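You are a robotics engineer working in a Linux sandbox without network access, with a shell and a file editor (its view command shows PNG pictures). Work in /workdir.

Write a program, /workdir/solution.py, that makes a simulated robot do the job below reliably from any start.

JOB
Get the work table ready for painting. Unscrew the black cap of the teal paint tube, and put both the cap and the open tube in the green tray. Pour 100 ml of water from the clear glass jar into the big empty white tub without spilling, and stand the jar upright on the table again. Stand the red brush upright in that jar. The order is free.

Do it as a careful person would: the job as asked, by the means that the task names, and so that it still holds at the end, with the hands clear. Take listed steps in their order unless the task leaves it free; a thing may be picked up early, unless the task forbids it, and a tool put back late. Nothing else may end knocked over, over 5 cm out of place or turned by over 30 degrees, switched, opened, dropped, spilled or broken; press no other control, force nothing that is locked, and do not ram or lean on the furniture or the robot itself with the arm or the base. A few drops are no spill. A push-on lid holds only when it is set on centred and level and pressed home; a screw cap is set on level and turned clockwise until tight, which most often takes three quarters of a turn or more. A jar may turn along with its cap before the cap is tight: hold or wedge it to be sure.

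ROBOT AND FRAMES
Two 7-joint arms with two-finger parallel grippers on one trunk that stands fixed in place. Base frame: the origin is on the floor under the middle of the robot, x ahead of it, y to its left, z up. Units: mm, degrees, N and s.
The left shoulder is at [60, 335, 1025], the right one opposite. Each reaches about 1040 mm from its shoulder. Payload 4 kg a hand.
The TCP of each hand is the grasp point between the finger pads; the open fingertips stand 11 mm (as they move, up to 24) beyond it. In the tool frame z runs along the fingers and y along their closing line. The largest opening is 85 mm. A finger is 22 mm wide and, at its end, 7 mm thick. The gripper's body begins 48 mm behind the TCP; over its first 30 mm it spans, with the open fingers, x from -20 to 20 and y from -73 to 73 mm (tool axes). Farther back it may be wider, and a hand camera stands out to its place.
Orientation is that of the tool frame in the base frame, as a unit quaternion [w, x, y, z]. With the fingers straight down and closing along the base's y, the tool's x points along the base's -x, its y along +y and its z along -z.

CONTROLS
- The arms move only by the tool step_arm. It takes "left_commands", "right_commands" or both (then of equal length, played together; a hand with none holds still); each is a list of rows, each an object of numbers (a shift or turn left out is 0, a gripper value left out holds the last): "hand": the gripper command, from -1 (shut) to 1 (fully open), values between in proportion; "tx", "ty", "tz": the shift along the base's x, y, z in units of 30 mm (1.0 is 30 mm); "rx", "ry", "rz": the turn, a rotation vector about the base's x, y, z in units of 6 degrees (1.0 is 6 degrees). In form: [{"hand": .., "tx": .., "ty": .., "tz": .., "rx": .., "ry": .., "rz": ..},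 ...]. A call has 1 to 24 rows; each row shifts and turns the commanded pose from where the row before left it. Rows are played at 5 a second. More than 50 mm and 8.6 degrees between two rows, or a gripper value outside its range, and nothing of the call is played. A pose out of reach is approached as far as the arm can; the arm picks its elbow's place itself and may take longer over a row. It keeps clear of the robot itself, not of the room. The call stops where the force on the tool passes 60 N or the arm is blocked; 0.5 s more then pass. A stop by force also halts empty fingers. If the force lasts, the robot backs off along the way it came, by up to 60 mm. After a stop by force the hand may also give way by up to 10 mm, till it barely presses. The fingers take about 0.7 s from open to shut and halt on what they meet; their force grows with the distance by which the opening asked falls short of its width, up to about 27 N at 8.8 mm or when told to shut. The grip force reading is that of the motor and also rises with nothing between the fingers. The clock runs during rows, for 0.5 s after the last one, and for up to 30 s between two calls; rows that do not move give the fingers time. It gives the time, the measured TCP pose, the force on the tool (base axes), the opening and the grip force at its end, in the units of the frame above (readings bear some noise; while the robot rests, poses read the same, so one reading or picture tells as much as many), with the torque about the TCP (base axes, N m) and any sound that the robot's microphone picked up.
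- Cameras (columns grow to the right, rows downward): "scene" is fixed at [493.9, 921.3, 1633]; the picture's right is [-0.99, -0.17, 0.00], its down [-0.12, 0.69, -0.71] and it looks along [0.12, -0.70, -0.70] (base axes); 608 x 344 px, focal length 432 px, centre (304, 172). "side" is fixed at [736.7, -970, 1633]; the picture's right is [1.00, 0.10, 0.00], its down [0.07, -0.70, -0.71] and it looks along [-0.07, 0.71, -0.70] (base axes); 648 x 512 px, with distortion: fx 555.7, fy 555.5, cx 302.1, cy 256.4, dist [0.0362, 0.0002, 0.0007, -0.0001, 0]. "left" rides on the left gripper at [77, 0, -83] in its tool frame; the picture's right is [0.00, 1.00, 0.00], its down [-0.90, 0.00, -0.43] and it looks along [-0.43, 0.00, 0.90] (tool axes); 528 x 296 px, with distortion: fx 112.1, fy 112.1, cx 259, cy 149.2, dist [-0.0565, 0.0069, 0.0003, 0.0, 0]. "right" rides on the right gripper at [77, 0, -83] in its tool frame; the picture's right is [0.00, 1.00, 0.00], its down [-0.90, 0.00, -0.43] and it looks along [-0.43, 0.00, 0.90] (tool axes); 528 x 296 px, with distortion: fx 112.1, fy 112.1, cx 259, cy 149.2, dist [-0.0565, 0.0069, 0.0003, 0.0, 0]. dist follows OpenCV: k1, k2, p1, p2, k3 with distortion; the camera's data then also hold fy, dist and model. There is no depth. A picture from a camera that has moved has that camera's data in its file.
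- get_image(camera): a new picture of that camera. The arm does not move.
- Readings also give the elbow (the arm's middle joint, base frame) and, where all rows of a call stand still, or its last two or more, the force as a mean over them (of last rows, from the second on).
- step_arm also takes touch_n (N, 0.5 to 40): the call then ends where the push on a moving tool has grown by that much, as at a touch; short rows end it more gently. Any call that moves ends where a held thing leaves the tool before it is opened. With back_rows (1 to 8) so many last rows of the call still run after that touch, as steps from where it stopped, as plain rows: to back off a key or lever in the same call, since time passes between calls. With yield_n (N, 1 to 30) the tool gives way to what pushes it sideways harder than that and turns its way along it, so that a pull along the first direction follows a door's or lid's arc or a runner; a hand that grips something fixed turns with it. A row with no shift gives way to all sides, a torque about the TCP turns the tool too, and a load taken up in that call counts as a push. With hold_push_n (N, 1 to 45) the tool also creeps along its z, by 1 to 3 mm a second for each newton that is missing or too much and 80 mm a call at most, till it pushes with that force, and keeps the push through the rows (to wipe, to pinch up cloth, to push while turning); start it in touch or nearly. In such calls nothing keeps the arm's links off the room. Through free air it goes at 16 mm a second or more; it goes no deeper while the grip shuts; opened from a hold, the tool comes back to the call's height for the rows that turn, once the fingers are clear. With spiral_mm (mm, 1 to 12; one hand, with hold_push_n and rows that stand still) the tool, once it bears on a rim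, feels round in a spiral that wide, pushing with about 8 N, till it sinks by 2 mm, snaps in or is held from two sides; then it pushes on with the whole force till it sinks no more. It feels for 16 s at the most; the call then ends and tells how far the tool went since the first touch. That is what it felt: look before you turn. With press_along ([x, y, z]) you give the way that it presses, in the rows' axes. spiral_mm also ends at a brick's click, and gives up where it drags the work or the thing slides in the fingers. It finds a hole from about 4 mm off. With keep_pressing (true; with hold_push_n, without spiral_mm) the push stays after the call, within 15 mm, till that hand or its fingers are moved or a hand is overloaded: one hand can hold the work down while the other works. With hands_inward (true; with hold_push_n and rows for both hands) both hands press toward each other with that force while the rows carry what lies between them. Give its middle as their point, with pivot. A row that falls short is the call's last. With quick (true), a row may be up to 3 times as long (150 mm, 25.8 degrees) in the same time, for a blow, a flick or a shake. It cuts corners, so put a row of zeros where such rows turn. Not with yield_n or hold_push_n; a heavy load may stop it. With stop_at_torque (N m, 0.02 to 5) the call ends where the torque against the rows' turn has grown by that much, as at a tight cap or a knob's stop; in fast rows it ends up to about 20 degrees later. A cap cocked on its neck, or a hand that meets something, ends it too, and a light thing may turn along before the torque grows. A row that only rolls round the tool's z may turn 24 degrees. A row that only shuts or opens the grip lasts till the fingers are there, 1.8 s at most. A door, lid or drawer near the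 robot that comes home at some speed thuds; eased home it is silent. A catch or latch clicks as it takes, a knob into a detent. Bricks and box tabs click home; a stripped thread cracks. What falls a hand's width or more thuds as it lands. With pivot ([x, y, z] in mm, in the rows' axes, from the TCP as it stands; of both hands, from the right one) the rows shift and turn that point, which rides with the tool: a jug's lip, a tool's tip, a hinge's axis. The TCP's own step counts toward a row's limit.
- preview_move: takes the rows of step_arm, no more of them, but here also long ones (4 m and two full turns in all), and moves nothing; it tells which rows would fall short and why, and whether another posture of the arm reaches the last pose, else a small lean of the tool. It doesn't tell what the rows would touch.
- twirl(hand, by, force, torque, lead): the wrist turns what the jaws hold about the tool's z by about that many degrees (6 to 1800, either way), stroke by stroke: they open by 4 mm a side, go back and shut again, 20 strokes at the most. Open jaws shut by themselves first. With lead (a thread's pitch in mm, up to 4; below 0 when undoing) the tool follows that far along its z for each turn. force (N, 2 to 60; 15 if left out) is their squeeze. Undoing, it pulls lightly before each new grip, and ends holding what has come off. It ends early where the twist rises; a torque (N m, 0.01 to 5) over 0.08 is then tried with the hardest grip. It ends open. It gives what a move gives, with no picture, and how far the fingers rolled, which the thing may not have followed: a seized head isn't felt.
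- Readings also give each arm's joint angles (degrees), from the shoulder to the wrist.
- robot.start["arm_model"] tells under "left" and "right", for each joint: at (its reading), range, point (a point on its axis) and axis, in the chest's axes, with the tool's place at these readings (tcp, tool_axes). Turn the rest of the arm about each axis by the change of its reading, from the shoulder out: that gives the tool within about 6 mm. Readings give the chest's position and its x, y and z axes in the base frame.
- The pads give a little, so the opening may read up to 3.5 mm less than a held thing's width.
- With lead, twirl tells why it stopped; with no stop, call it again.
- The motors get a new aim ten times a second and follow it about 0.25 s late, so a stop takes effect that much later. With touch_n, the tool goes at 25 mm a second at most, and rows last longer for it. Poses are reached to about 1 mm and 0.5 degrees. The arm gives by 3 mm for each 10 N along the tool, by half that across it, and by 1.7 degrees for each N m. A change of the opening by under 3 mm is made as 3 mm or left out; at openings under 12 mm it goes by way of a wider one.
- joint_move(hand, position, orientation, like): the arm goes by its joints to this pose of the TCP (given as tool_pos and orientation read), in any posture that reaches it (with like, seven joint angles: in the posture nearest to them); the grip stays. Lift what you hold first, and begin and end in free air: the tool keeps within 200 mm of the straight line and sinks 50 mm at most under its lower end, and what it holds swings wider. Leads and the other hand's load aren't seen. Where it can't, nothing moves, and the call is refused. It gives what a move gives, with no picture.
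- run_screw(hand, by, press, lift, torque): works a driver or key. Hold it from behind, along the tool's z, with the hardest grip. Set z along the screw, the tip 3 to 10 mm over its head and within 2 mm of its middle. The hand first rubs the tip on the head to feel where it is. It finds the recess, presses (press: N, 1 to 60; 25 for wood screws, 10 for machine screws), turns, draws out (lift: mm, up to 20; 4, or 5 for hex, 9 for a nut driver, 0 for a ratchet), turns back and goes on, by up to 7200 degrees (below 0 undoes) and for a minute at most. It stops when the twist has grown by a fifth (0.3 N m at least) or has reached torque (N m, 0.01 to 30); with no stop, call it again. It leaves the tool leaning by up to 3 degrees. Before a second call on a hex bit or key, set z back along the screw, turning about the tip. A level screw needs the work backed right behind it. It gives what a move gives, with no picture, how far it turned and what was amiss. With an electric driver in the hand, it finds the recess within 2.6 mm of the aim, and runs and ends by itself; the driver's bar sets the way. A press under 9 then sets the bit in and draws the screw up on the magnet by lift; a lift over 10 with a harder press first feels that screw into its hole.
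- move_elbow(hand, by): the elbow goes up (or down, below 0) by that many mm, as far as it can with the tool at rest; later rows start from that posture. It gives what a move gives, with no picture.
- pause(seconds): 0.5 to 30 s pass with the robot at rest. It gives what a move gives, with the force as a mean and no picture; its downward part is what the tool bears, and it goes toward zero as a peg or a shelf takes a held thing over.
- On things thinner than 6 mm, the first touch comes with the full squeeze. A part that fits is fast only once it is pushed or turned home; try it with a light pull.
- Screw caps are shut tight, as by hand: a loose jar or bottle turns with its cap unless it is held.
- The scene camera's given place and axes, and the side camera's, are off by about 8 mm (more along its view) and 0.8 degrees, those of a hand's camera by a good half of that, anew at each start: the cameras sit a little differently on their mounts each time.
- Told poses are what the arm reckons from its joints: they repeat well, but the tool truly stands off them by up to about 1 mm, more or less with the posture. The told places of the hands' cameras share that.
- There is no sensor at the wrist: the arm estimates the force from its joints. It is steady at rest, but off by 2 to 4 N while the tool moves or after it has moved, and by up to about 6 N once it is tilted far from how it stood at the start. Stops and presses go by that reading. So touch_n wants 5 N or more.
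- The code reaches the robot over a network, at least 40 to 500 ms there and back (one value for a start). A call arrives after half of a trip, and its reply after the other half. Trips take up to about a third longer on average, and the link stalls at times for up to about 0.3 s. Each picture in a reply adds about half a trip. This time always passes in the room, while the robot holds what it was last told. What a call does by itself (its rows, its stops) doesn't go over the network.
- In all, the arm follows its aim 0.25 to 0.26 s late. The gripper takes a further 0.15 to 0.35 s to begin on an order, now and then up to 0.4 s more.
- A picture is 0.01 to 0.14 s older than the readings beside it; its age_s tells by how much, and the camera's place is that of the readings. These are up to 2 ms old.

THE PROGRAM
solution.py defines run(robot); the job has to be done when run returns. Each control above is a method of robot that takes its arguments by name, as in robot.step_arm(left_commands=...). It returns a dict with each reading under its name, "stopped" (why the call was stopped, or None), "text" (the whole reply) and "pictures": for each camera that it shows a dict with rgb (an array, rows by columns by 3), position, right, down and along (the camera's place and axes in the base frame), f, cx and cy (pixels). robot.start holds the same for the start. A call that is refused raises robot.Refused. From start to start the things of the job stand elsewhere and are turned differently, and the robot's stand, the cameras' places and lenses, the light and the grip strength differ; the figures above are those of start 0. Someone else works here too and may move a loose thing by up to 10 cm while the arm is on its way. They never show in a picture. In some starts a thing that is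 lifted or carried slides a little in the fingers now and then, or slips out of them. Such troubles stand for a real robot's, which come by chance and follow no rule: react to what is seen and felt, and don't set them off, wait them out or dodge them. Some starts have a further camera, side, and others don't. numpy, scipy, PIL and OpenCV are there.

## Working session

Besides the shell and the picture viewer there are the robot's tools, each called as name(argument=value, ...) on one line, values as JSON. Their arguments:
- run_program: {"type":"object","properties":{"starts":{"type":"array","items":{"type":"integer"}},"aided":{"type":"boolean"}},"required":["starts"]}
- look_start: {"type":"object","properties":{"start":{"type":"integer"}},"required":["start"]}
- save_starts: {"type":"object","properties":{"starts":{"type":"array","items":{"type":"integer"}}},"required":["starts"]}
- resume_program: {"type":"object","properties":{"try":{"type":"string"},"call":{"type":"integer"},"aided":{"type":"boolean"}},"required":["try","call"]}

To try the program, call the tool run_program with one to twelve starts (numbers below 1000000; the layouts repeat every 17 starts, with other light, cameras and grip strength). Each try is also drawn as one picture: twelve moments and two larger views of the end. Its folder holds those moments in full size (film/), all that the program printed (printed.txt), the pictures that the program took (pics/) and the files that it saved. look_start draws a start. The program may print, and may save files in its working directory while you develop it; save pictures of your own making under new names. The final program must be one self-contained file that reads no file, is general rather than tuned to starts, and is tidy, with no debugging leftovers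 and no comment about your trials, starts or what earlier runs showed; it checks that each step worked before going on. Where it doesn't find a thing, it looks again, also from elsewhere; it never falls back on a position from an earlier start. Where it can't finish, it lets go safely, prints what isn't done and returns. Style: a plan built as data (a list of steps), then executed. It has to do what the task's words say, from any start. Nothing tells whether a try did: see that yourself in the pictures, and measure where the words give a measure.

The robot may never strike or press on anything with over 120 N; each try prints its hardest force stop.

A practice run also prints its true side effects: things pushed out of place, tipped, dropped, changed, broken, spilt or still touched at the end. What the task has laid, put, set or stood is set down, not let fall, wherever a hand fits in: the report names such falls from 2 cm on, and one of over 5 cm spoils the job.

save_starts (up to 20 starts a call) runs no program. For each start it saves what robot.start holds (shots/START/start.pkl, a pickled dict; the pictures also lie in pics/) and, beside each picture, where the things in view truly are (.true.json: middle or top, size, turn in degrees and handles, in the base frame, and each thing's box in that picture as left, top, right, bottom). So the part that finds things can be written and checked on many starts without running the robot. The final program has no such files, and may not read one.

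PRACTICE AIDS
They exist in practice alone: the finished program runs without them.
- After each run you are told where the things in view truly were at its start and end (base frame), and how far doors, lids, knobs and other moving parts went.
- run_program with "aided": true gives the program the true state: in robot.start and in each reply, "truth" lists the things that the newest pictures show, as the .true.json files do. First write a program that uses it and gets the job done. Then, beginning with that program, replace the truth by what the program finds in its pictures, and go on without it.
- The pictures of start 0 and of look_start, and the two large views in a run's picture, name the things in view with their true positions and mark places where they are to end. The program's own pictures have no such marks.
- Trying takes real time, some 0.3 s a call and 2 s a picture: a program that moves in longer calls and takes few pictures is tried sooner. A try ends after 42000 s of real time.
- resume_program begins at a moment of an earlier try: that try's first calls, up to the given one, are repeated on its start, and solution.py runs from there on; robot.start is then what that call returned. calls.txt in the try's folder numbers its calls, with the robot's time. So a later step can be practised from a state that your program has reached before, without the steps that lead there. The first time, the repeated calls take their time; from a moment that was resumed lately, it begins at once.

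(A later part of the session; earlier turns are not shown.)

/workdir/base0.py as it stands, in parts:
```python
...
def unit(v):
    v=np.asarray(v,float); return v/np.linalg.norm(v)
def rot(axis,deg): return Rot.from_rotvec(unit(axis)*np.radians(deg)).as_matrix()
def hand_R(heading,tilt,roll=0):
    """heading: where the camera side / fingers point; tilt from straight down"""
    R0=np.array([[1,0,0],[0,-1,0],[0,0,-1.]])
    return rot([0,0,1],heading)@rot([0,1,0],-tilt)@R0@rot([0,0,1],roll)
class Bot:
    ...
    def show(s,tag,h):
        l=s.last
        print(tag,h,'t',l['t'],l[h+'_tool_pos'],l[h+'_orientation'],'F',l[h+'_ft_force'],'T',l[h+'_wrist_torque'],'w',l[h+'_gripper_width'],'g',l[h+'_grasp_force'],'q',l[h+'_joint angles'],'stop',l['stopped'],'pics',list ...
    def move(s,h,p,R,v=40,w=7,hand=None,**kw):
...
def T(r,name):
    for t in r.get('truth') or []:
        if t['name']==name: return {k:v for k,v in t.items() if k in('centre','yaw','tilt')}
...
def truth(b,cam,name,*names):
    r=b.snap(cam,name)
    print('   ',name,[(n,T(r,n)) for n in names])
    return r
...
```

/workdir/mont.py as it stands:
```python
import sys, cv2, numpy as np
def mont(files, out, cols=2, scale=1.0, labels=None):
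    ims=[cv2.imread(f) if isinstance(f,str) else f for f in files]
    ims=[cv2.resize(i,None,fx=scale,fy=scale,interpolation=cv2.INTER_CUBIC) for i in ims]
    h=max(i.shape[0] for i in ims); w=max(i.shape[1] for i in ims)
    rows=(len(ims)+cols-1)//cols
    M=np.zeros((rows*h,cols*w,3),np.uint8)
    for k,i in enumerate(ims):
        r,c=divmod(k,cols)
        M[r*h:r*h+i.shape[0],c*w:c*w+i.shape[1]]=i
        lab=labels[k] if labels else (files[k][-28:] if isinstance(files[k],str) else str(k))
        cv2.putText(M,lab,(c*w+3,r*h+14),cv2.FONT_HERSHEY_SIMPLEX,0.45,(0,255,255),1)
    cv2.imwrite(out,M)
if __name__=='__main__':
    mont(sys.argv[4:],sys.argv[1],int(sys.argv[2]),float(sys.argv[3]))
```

View /workdir/v/a.png

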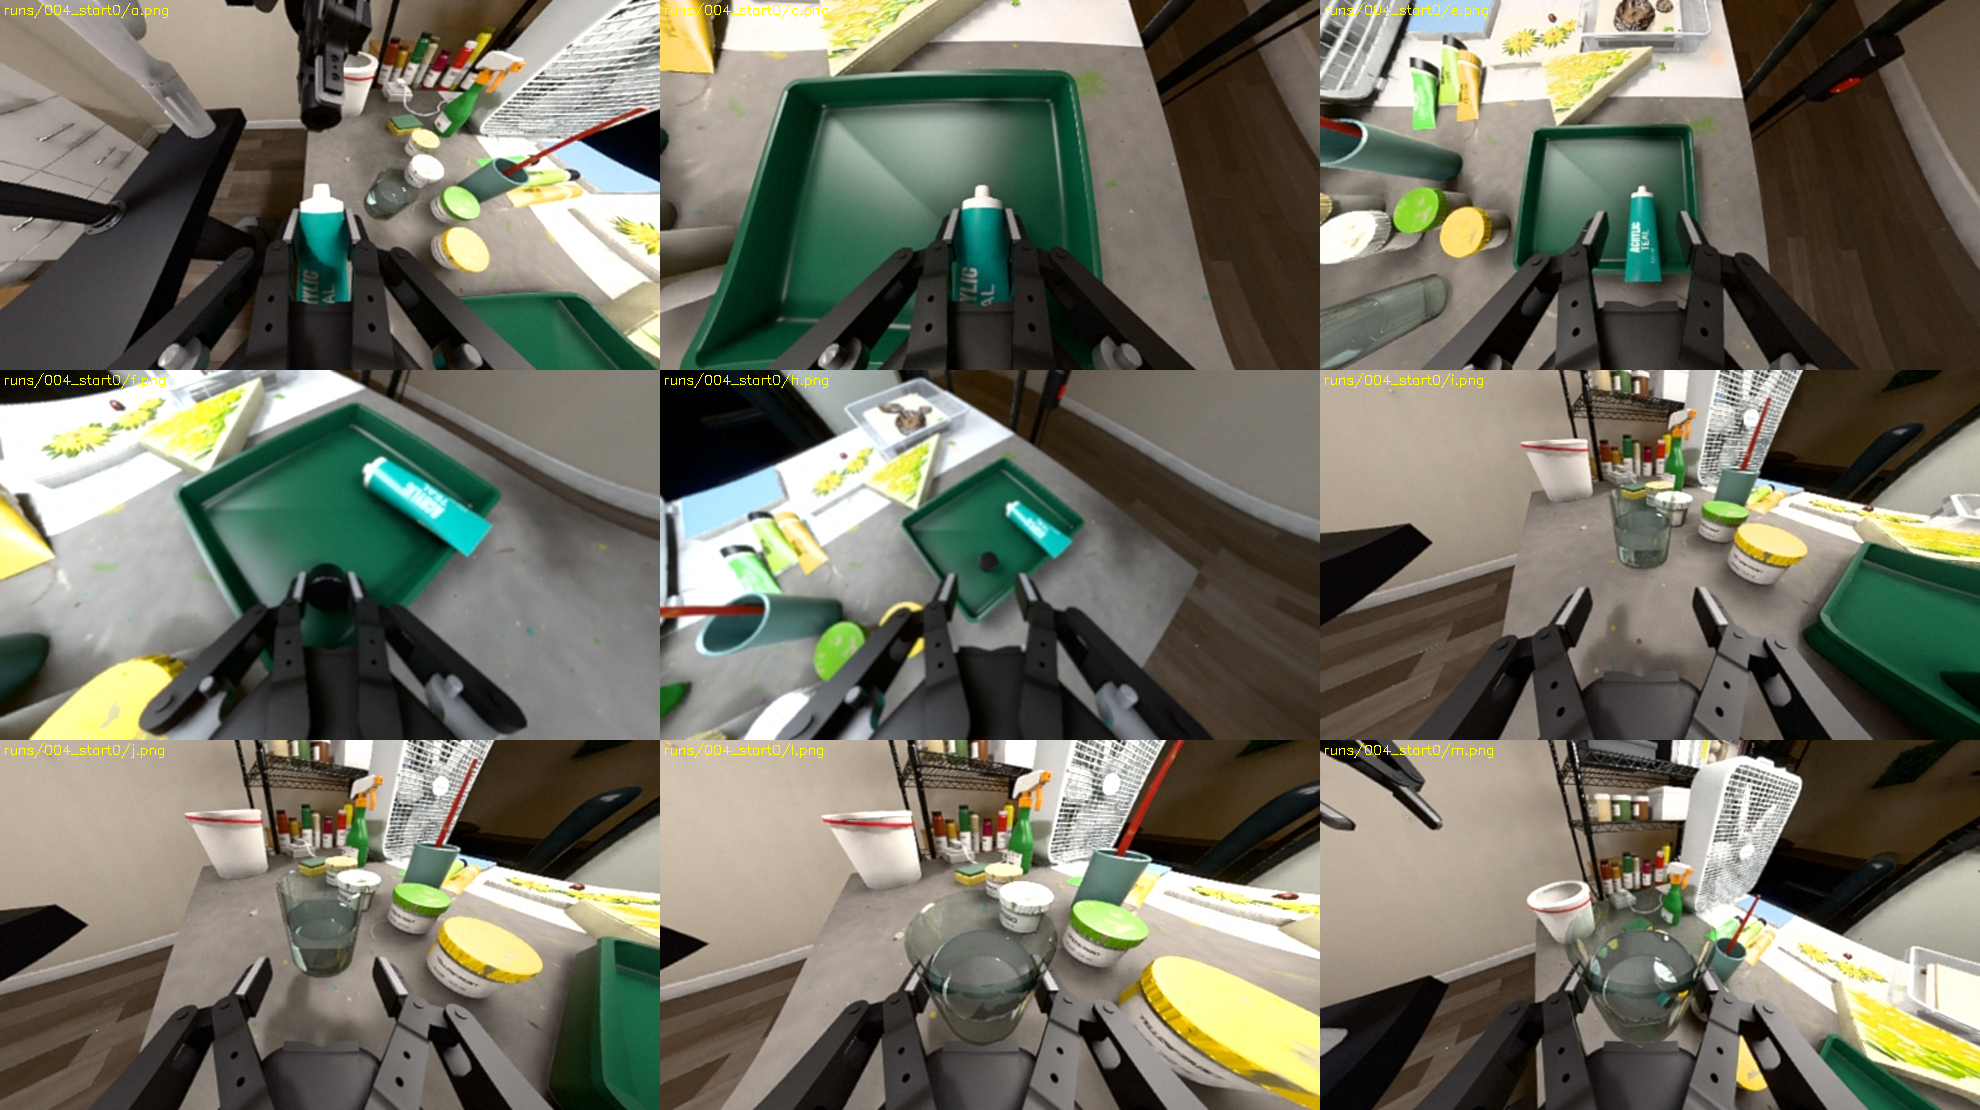

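```bash
cd /workdir; tail -2 runs/004_start0/calls.txt; cat >> base0.py <<'E'
CAM_P=np.array([77,0,-83.]); CAM_R=np.array([[0,1,0],[-0.9026,0,-0.4305],[-0.4305,0,0.9026]]).T
def cam_pose(eye,heading,down):
    """tool pose that puts the camera at eye, looking along heading, 'down' degrees below level"""
    R=hand_R(heading,90-down+25.5); return np.array(eye,float)-R@CAM_P,R
E
cat base0.py > solution.py; cat >> solution.py <<'E'
def run(robot):
    b=Bot(robot); b.last=robot.pause(seconds=0.5)
    R=hand_R(60,75); f=unit([R[0,2],R[1,2],0]); side=np.cross([0,0,1],f)
    J=np.array([560,130,1030.])
    b.move('right',J,R,v=10); b.show('show','right')
    p,RL=cam_pose([540,290,1050],-90,25); print(p)
    b.move('left',p+[0,60,60],hand_R(-90,40)); b.move('left',p,RL) if 0 else None
    b.show('l','left'); truth(b,'left','a','rinsing jar'); truth(b,'right','a_r')
    b.move('left',[545,210,1000],hand_R(-90,80)); b.show('l','left'); truth(b,'left','b','rinsing jar')
    b.move('left',[545,230,950],hand_R(-90,100)) if 0 else None
    b.move('right',J+[0,0,60],R,v=10); truth(b,'left','c','rinsing jar')
    b.move('left',[400,400,1150],hand_R(-90,60)); b.move('left',[330,520,1100],hand_R(-20,50)); b.show('l','left')
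    tub=np.array([586,449,898.])
    b.move('right',[600,380,1030],R,v=10); b.show('r','right')
    jc=4*f
    lip_t=R.T@(jc+38*side+[0,0,48])
    def pose(th,h):
        Rt=rot(f,-th)@R
        lip=tub-15*side+[0,0,h]
        return lip-Rt@lip_t,Rt
    b.move('right',*pose(0,135),v=8); b.show('0','right'); truth(b,'left','d','rinsing jar')
    b.move('right',*pose(15,115),v=8,w=3); b.move('right',*pose(30,95),v=8,w=3); b.show('30','right'); truth(b,'left','e','rinsing jar'); truth(b,'right','e_r')
    for th in(40,45,50,55):
        b.move('right',*pose(th,80),v=8,w=0.5); b.show(str(th),'right'); truth(b,'left','f%d'%th,'rinsing jar'); truth(b,'right','f%d_r'%th)
        b.last=robot.pause(seconds=3); print(b.last['right_mean force'],b.last['text'].split('\n')[-1])
    truth(b,'left','g','rinsing jar'); truth(b,'right','g_r'); truth(b,'scene','g_s')
    b.move('right',*pose(30,95),v=8,w=3); b.move('right',*pose(0,135),v=8,w=3); truth(b,'left','h','rinsing jar'); truth(b,'right','h_r'); truth(b,'scene','h_s')
    b.move('right',J,R,v=10); 
    b.move('left',[400,400,1150],hand_R(-90,60)); b.move('left',[545,210,1000],hand_R(-90,80)); truth(b,'left','i','rinsing jar'); truth(b,'right','i_r')
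    b.move('right',J+[0,0,60],R,v=10); truth(b,'left','j','rinsing jar')
E
```

```text
67 131.7 s step_arm
68 132.0 s get_image
```

resume_program(try="004_start0", call=68, aided=true)

```text
start 0: the simulator could not run this start; take another
```

resume_program(try="004_start0", call=68, aided=true)

```text
start 0: the program ran to its end; ended at 226 s after 51 calls; force stops 0; side effects: water jar is still touched; picture: runs/006_start0/film.png
truly, at the start (base frame, mm): paint tube middle [637.0, -127.0, 754.0], turned 90.0 degrees; letter tray middle [830.0, -310.0, 757.0], turned 90.0 degrees; rinsing jar middle [639.0, 29.0, 790.0], turned 139.0 degrees; mixing tub middle [586.0, 449.0, 819.0], turned -42.0 degrees; work table top [850.0, 0.0, 740.0], turned 0.0 degrees; flat brush middle [921.0, 70.0, 855.0], turned 110.0 degrees
truly, at the end (base frame, mm): paint tube middle [769.0, -371.0, 771.0], turned 180.0 degrees; letter tray middle [831.0, -311.0, 757.0], turned 90.0 degrees; rinsing jar middle [564.0, 133.0, 1088.0], turned 138.0 degrees; mixing tub middle [586.0, 449.0, 819.0], turned -42.0 degrees; work table top [850.0, 0.0, 740.0], turned 0.0 degrees; flat brush middle [921.0, 70.0, 855.0], turned 110.0 degrees; gesso pot lid middle [760.0, 108.0, 789.0], turned -90.0 degrees; varnish pot lid middle [795.0, 210.0, 789.0], turned -90.0 degrees; gesso pot middle [760.0, 108.0, 766.0], turned -90.0 degrees; varnish pot middle [795.0, 210.0, 766.0], turned -90.0 degrees; sponge middle [785.0, 320.0, 756.0]; green paint pot lid middle [800.0, 12.0, 789.0], turned -90.0 degrees; small spray bottle trigger middle [930.0, 274.0, 920.0], turned to -0.0 degrees (shut 0.0, open 20.0); green paint pot middle [800.0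, 12.0, 766.0], turned -90.0 degrees; yellow paint pot lid middle [765.0, -80.0, 789.0], turned -90.0 degrees; plant mister middle [930.0, 305.0, 852.0], turned 90.0 degrees
truly, parts that move: small spray bottle trigger turns from 0 (shut) to 20 (open) degrees: -0 at the start, -0 to -0 on the way, -0 at the end
': 138.0, 'tilt': 1})]
    a_r []
l left [545.0, 209.3, 1000.4] F [-2.0, -2.1, 1.4] w 54.8 g 0.0 q [-13  50  13  92 -73 103 146] 
    b [('rinsing jar', {'centre': [563.0, 133.0, 1027.0], 'yaw': 138.0, 'tilt': 1})]
    c [('rinsing jar', {'centre': [563.0, 134.0, 1089.0], 'yaw': 138.0, 'tilt': 0})]
l left [328.8, 520.3, 1101.0] F [1.7, -1.7, 1.6] w 54.8 g 0.0 q [-59  -1  21 119 -50  80 118] 
r right [600.7, 381.5, 1031.6] F [-3.1, -0.3, -4.9] w 77.2 g 27.0 q [  55   53   12   71 -143   24  140] 
0 right [630.0, 418.2, 984.4] F [-3.1, 0.0, -3.8] w 77.2 g 27.1 q [  53   62    9   58 -140   20  138] 
    d [('rinsing jar', {'centre': [633.0, 422.0, 982.0], 'yaw': 138.0, 'tilt': 1})]
30 right [646.4, 409.6, 968.9] F [-2.7, 0.6, -4.0] w 77.2 g 26.9 q [  69   69   44   60 -155   26  149] 
    e [('rinsing jar', {'centre': [650.0, 413.0, 967.0], 'yaw': 137.0, 'tilt': 31})]
    e_r []
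40 right [648.6, 408.2, 965.6] F [-1.9, 0.1, -5.1] w 77.2 g 27.4 q [  74   75   59   61 -160   28  148] 
    f40 [('rinsing jar', {'centre': [652.0, 411.0, 964.0], 'yaw': 134.0, 'tilt': 40})]
    f40_r []
[-2.03, 0.13, -5.16] chest axes: [[1.0, 0.0, -0.0001], [0.0, 1.0, -0.0001], [0.0001, 0.0001, 1.0]]
45 right [649.1, 406.4, 970.8] F [-3.9, 0.4, -5.4] w 77.2 g 26.6 q [  76   77   65   62 -162   28  148] 
    f45 [('rinsing jar', {'centre': [653.0, 410.0, 970.0], 'yaw': 133.0, 'tilt': 45})]
    f45_r []
[-3.97, 0.45, -5.31] chest axes: [[1.0, 0.0, -0.0001], [0.0, 1.0, -0.0001], [0.0001, 0.0001, 1.0]]
50 right [650.4, 407.5, 976.8] F [-3.3, 1.0, -4.5] w 77.2 g 26.6 q [  77   80   71   61 -162   28  146] 
    f50 [('rinsing jar', {'centre': [654.0, 411.0, 976.0], 'yaw': 132.0, 'tilt': 50})]
    f50_r []
[-3.25, 0.87, -4.61] chest axes: [[1.0, 0.0, -0.0001], [0.0, 1.0, -0.0001], [0.0001, 0.0001, 1.0]]
55 right [650.2, 407.9, 980.9] F [-3.0, 1.0, -4.3] w 77.2 g 26.4 q [  79   82   77   61 -163   28  146] 
    f55 [('rinsing jar', {'centre': [654.0, 411.0, 980.0], 'yaw': 130.0, 'tilt': 55})]
    f55_r []
[-2.64, 1.01, -4.14] chest axes: [[1.0, 0.0, -0.0001], [0.0, 1.0, -0.0001], [0.0001, 0.0001, 1.0]]
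    g [('rinsing jar', {'centre': [654.0, 411.0, 980.0], 'yaw': 130.0, 'tilt': 55})]
    g_r []
    g_s []
    h [('rinsing jar', {'centre': [631.0, 423.0, 982.0], 'yaw': 138.0, 'tilt': 0})]
    h_r []
    h_s []
    i [('rinsing jar', {'centre': [563.0, 135.0, 1030.0], 'yaw': 138.0, 'tilt': 0})]
    i_r []
    j [('rinsing jar', {'centre': [564.0, 133.0, 1088.0], 'yaw': 138.0, 'tilt': 0})]
```

```bash
cd /workdir; ls runs; ls runs/005* runs/006* 2>/dev/null | head -50
```

```text
002_start0
003_start0
004_start0
005_start0
006_start0
runs/005_start0:
a.pkl
a.png
a_r.pkl
a_r.png
b.pkl
b.png
c.pkl
c.png
d.pkl
d.png
e.pkl
e.png
e_r.pkl
e_r.png
f40.pkl
f40.png
f40_r.pkl
f40_r.png
f45.pkl
f45.png
f45_r.pkl
f45_r.png
f50.pkl
f50.png
f50_r.pkl
f50_r.png
f55.pkl
f55.png
f55_r.pkl
f55_r.png
pics
printed.txt
solution.py

runs/006_start0:
a.pkl
a.png
a_r.pkl
a_r.png
b.pkl
b.png
c.pkl
c.png
calls.txt
d.pkl
d.png
e.pkl
e.png
e_r.pkl
```

```bash
cd /workdir; ls -la --time-style=full-iso runs | cut -c30-; R=runs/006_start0; python3 mont.py v/a.png 3 1.25 $R/{b,c,i,f40,f45,f55,f45_r,f55_r,h}.png
```

```text
 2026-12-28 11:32:57.925563150 +0000 .
 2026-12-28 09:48:33.103258777 +0000 ..
 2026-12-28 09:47:09.233331110 +0000 002_start0
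 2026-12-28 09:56:38.769351926 +0000 003_start0
 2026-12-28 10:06:50.945374301 +0000 004_start0
 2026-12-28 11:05:59.984775051 +0000 005_start0
 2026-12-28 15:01:28.606020405 +0000 006_start0
```

View /workdir/v/a.png

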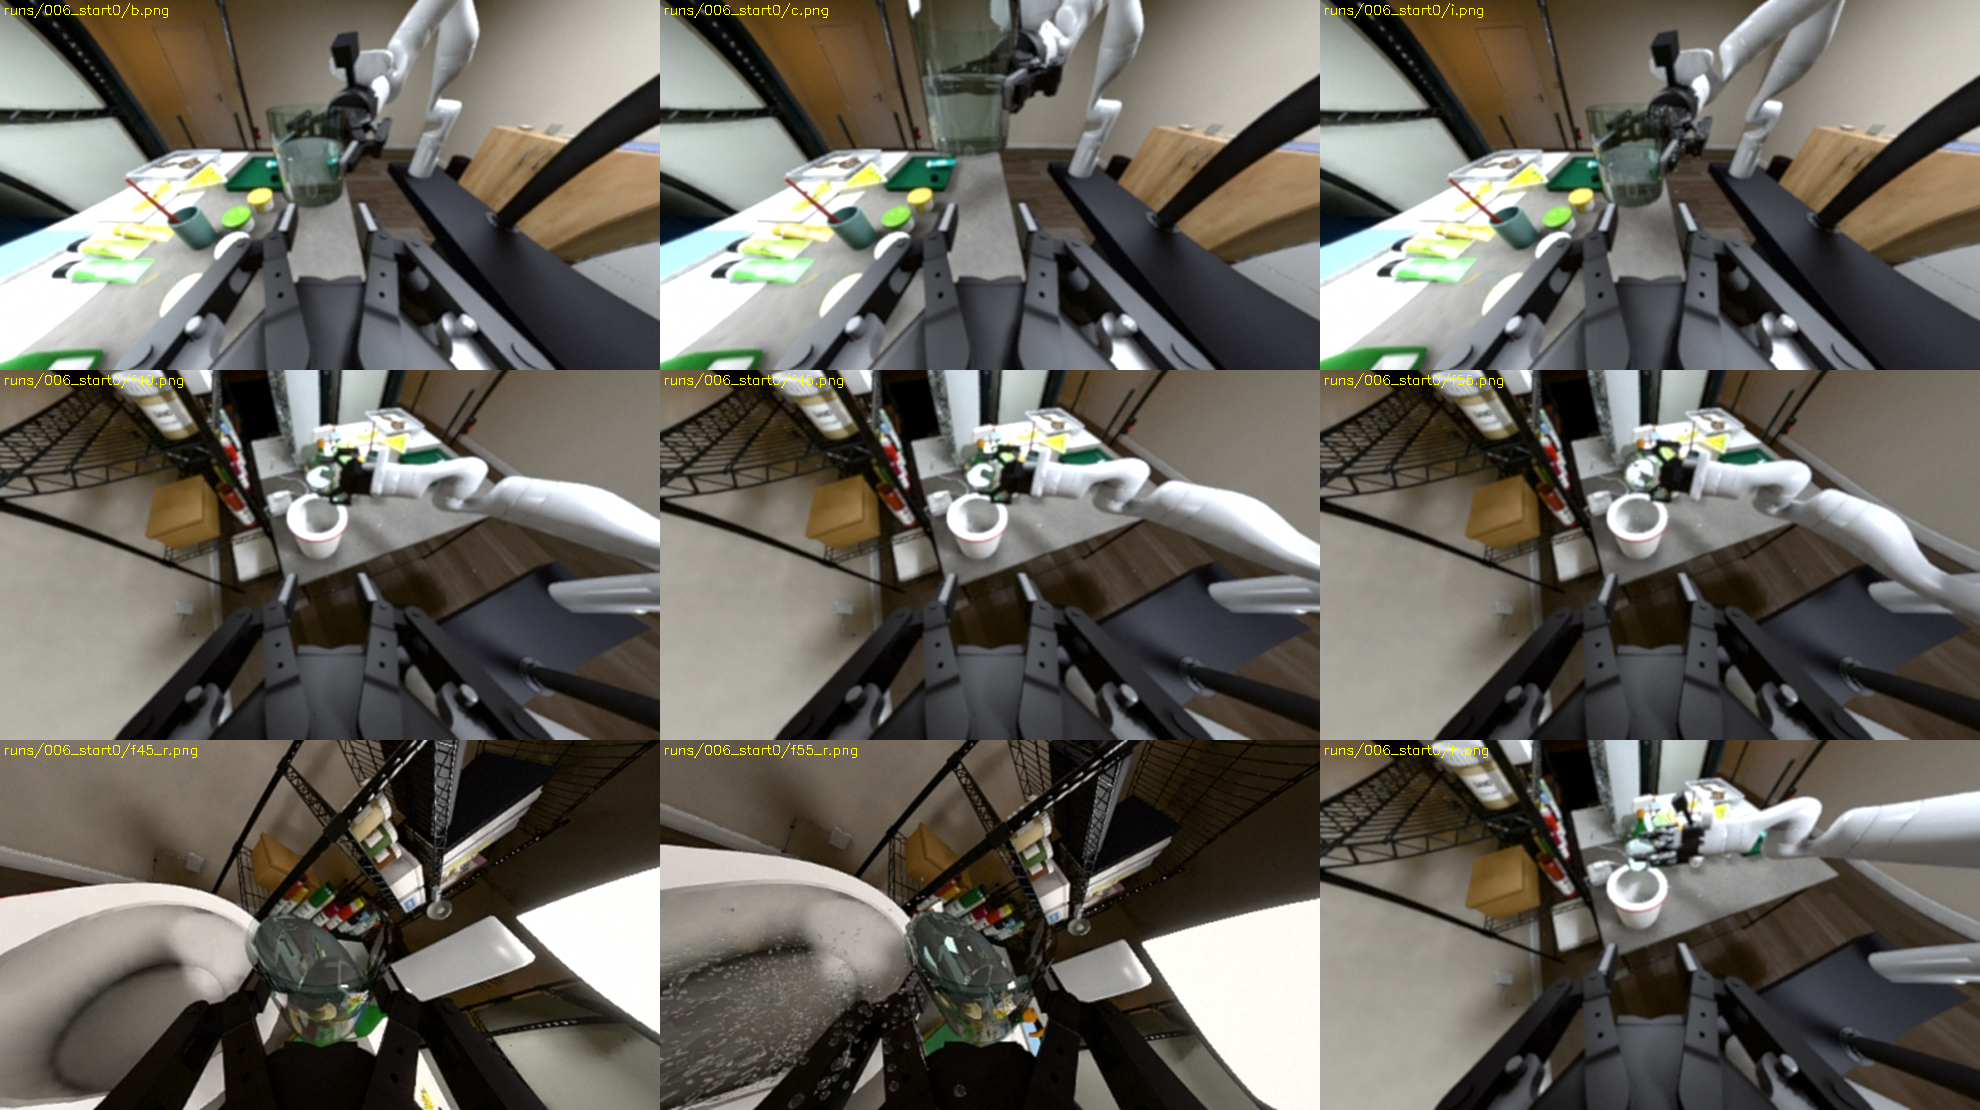

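```bash
cd /workdir; for r in 005 006; do echo $r; ls -ltr --time-style=+%H:%M:%S runs/${r}_start0/*.pkl runs/${r}_start0/solution.py | awk '{print $6,$7}' | sed 's/runs.*start0.//' | tr '\n' ';'; echo; done; tail -52 runs/006_start0/calls.txt | awk '{printf "%s:%s:%s ",$1,$2,substr($4,1,4)}'; echo; ls -ltr --time-style=+%H:%M:%S runs/004_start0/*.pkl runs/004_start0/solution.py| awk '{print $6,$7}' | sed 's/runs.*start0.//' | tr '\n' ';'; ls -ltr --time-style=+%H:%M:%S runs/003_start0/*.pkl runs/003_start0/solution.py| awk '{print $6,$7}' | sed 's/runs.*start0.//' | tr '\n' ';'; ls -l --time-style=+%H:%M:%S runs/006_start0/pics | head -8; tail -3 runs/005_start0/printed.txt
```

```text
005
10:10:02 solution.py;10:14:47 a.pkl;10:14:51 a_r.pkl;10:15:00 b.pkl;10:15:10 c.pkl;10:16:19 d.pkl;10:17:51 e.pkl;10:18:21 e_r.pkl;10:25:48 f40.pkl;10:26:16 f40_r.pkl;10:31:19 f45.pkl;10:31:53 f45_r.pkl;10:38:23 f50.pkl;10:39:39 f50_r.pkl;11:04:16 f55.pkl;11:05:59 f55_r.pkl;
006
11:32:57 solution.py;11:35:01 a.pkl;11:35:05 a_r.pkl;11:35:25 b.pkl;11:35:44 c.pkl;11:37:35 d.pkl;11:41:51 e.pkl;11:42:45 e_r.pkl;11:54:23 f40.pkl;11:55:20 f40_r.pkl;12:03:18 f45.pkl;12:04:13 f45_r.pkl;12:10:38 f50.pkl;12:11:40 f50_r.pkl;12:40:18 f55.pkl;12:42:43 f55_r.pkl;13:07:43 g.pkl;13:09:42 g_r.pkl;13:11:44 g_s.pkl;13:42:47 h.pkl;13:44:31 h_r.pkl;13:45:52 h_s.pkl;14:39:39 i.pkl;14:40:47 i_r.pkl;14:47:41 j.pkl;
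68:132.0:get_ 69:133.4:paus 70:137.7:step 71:140.3:step 72:140.6:get_ 73:141.0:get_ 74:143.2:step 75:143.4:get_ 76:145.7:step 77:145.9:get_ 78:148.6:step 79:151.6:step 80:157.3:step 81:158.7:step 82:161.3:step 83:161.5:get_ 84:164.2:step 85:166.9:step 86:167.2:get_ 87:167.6:get_ 88:172.5:step 89:172.8:get_ 90:173.1:get_ 91:177.1:paus 92:180.2:step 93:180.4:get_ 94:180.8:get_ 95:184.6:paus 96:187.6:step 97:187.8:get_ 98:188.2:get_ 99:192.1:paus 100:195.1:step 101:195.3:get_ 102:195.7:get_ 103:199.6:paus 104:199.9:get_ 105:200.3:get_ 106:200.7:get_ 107:203.5:step 108:207.2:step 109:207.5:get_ 110:207.9:get_ 111:208.3:get_ 112:214.0:step 113:216.2:step 114:219.2:step 115:222.4:step 116:222.6:get_ 117:223.0:get_ 118:225.3:step 119:225.6:get_ 
09:57:51 solution.py;10:02:15 a.pkl;10:02:17 b.pkl;10:03:28 c.pkl;10:03:36 d.pkl;10:03:45 e.pkl;10:04:31 f.pkl;10:04:39 g.pkl;10:04:47 h.pkl;10:05:12 i.pkl;10:05:18 j.pkl;10:05:24 k.pkl;10:05:33 l.pkl;10:05:56 m.pkl;09:49:41 solution.py;09:50:05 a.pkl;09:50:13 b.pkl;09:50:55 c.pkl;09:51:06 d.pkl;09:51:43 e.pkl;09:51:46 f.pkl;09:51:50 f_side.pkl;09:52:05 g.pkl;09:52:07 h.pkl;09:52:19 i.pkl;09:52:22 j.pkl;09:52:25 j_side.pkl;09:55:00 k.pkl;09:55:04 l.pkl;09:55:08 l_side.pkl;total 6028
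-rw-r--r-- 1 agent agent    273 00:00:00 088_right.json
-rw-r--r-- 1 agent agent 245678 00:00:00 088_right.png
-rw-r--r-- 1 agent agent    271 00:00:00 093_left.json
-rw-r--r-- 1 agent agent 219777 00:00:00 093_left.png
-rw-r--r-- 1 agent agent    271 00:00:00 094_right.json
-rw-r--r-- 1 agent agent 242914 00:00:00 094_right.png
-rw-r--r-- 1 agent agent    272 00:00:00 096_left.json
55 right [650.4, 407.5, 980.6] F [-2.8, 1.2, -3.4] w 77.2 g 26.4 q [  79   82   77   61 -162   28  146] 
    f55 [('rinsing jar', {'centre': [654.0, 411.0, 980.0], 'yaw': 130.0, 'tilt': 55})]
    f55_r []
```

```bash
cd /workdir
python3 - <<'E'
import cv2
from mont import mont
R='runs/006_start0/'
ims=[];labs=[]
for n,(x,y) in dict(b=(250,115),i=(250,115),c=(245,70),j=(245,70),a_r=(257,185),h_r=(257,185),i_r=(257,185),e_r=(257,185),f40_r=(257,185),f50_r=(250,185),f55_r=(240,185),g_r=(240,185)).items():
    im=cv2.imread(R+n+'.png'); ims.append(im[y-70:y+70,x-80:x+80]); labs.append(n)
mont(ims,'v/a.png',4,3,labs)
E
```

```text
(no output)
```

View /workdir/v/a.png

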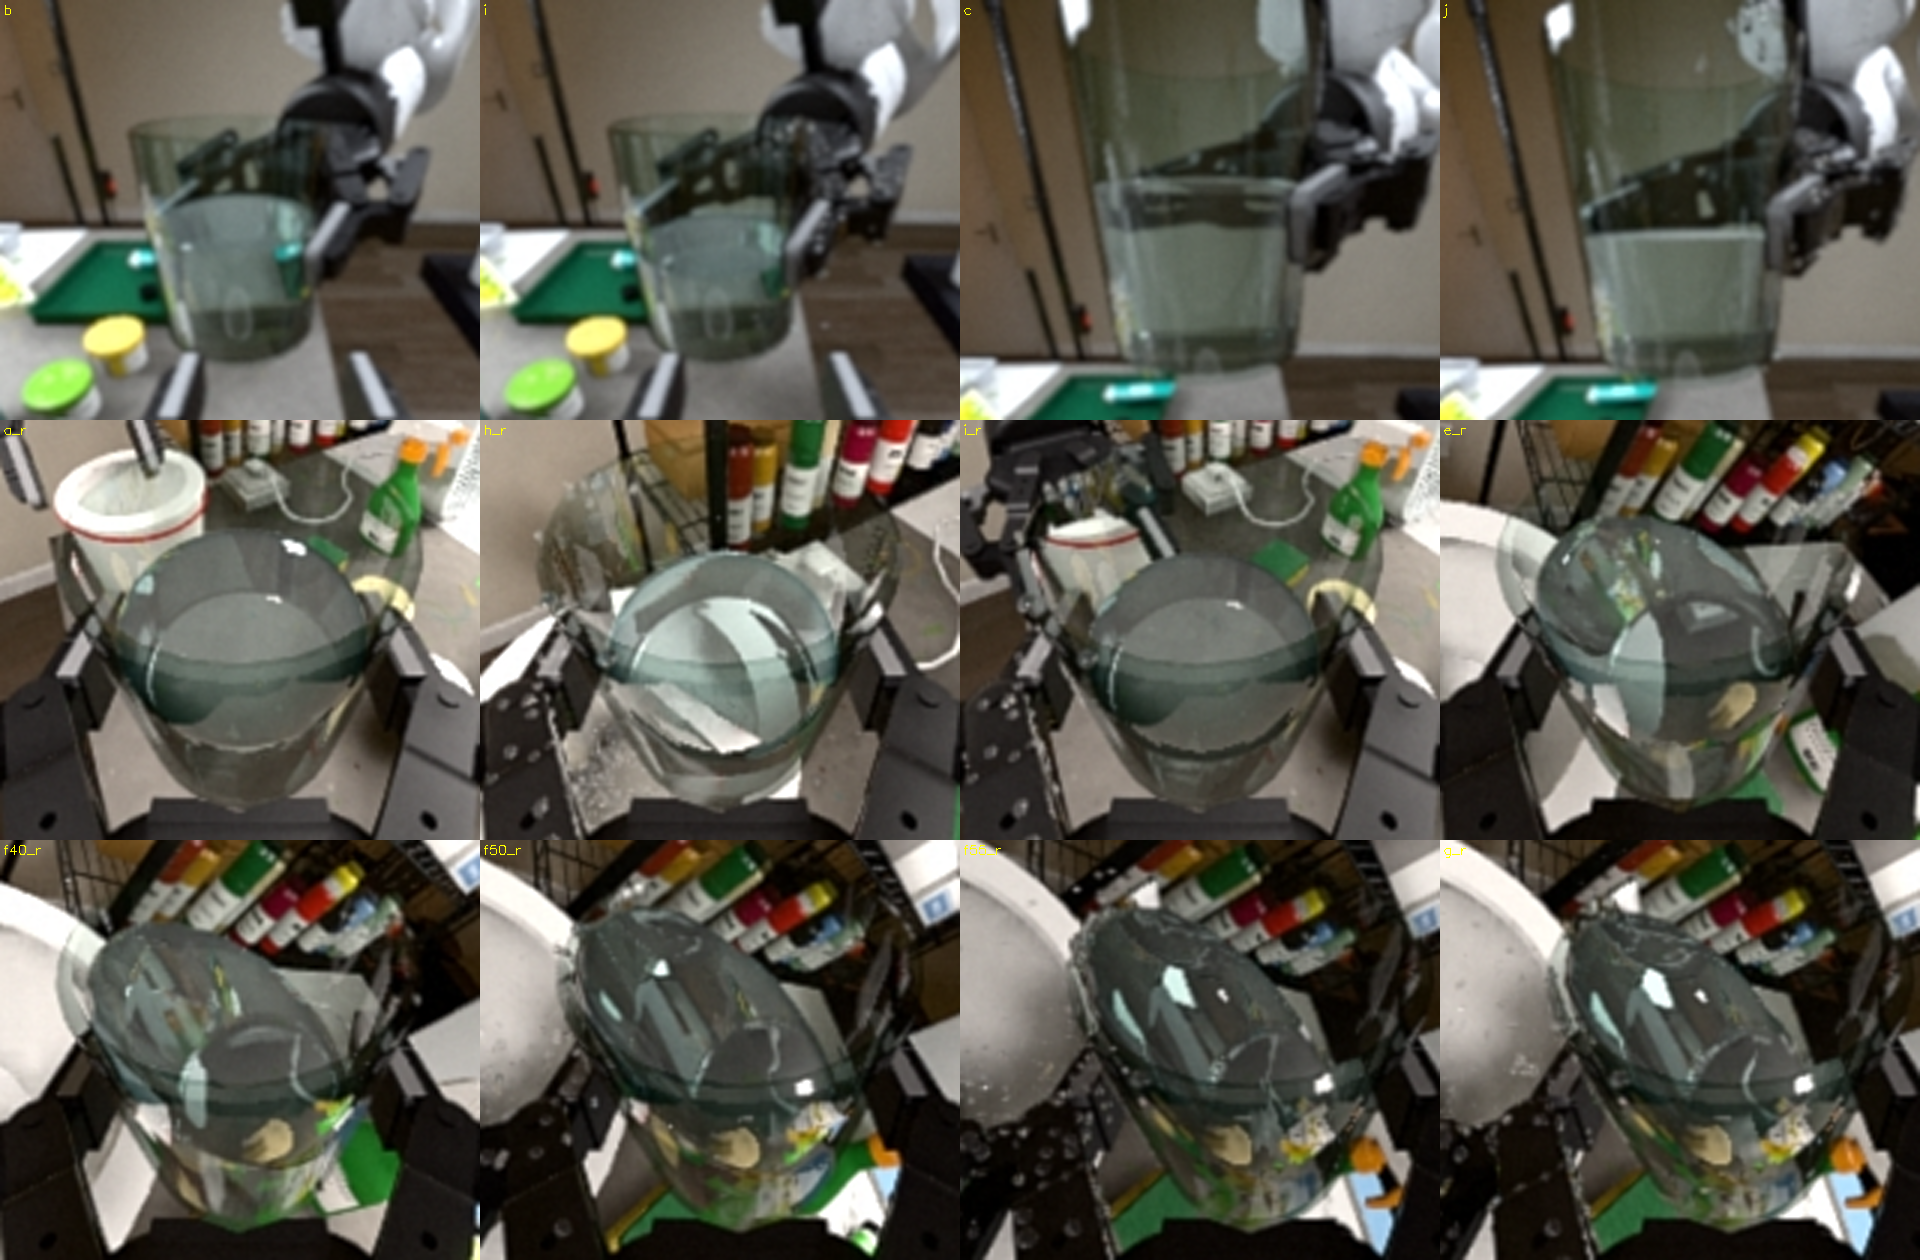

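```bash
cd /workdir; python3 - <<'E'
import cv2, numpy as np
from mont import mont
R='runs/006_start0/'
ims=[];labs=[]
for n in ['f50_r','f55_r','g_r','h_r']:
    im=cv2.imread(R+n+'.png'); im=(255*(im/255.)**0.7).astype(np.uint8); ims.append(im[80:296,0:300]); labs.append(n)
mont(ims,'v/a.png',2,3,labs)
ims=[];labs=[]
for n,(x,y) in dict(f50=(262,105),f55=(262,105),g=(262,105),h=(262,105),g_s=(290,230),h_s=(290,230)).items():
    im=cv2.imread(R+n+'.png'); r=50 if '_s' not in n else 100
    c=im[y-r:y+r,x-r:x+r]; ims.append(cv2.resize(c,(500,500),interpolation=cv2.INTER_CUBIC)); labs.append(n)
mont(ims,'v/b.png',3,1,labs)
E
```

```text
(no output)
```

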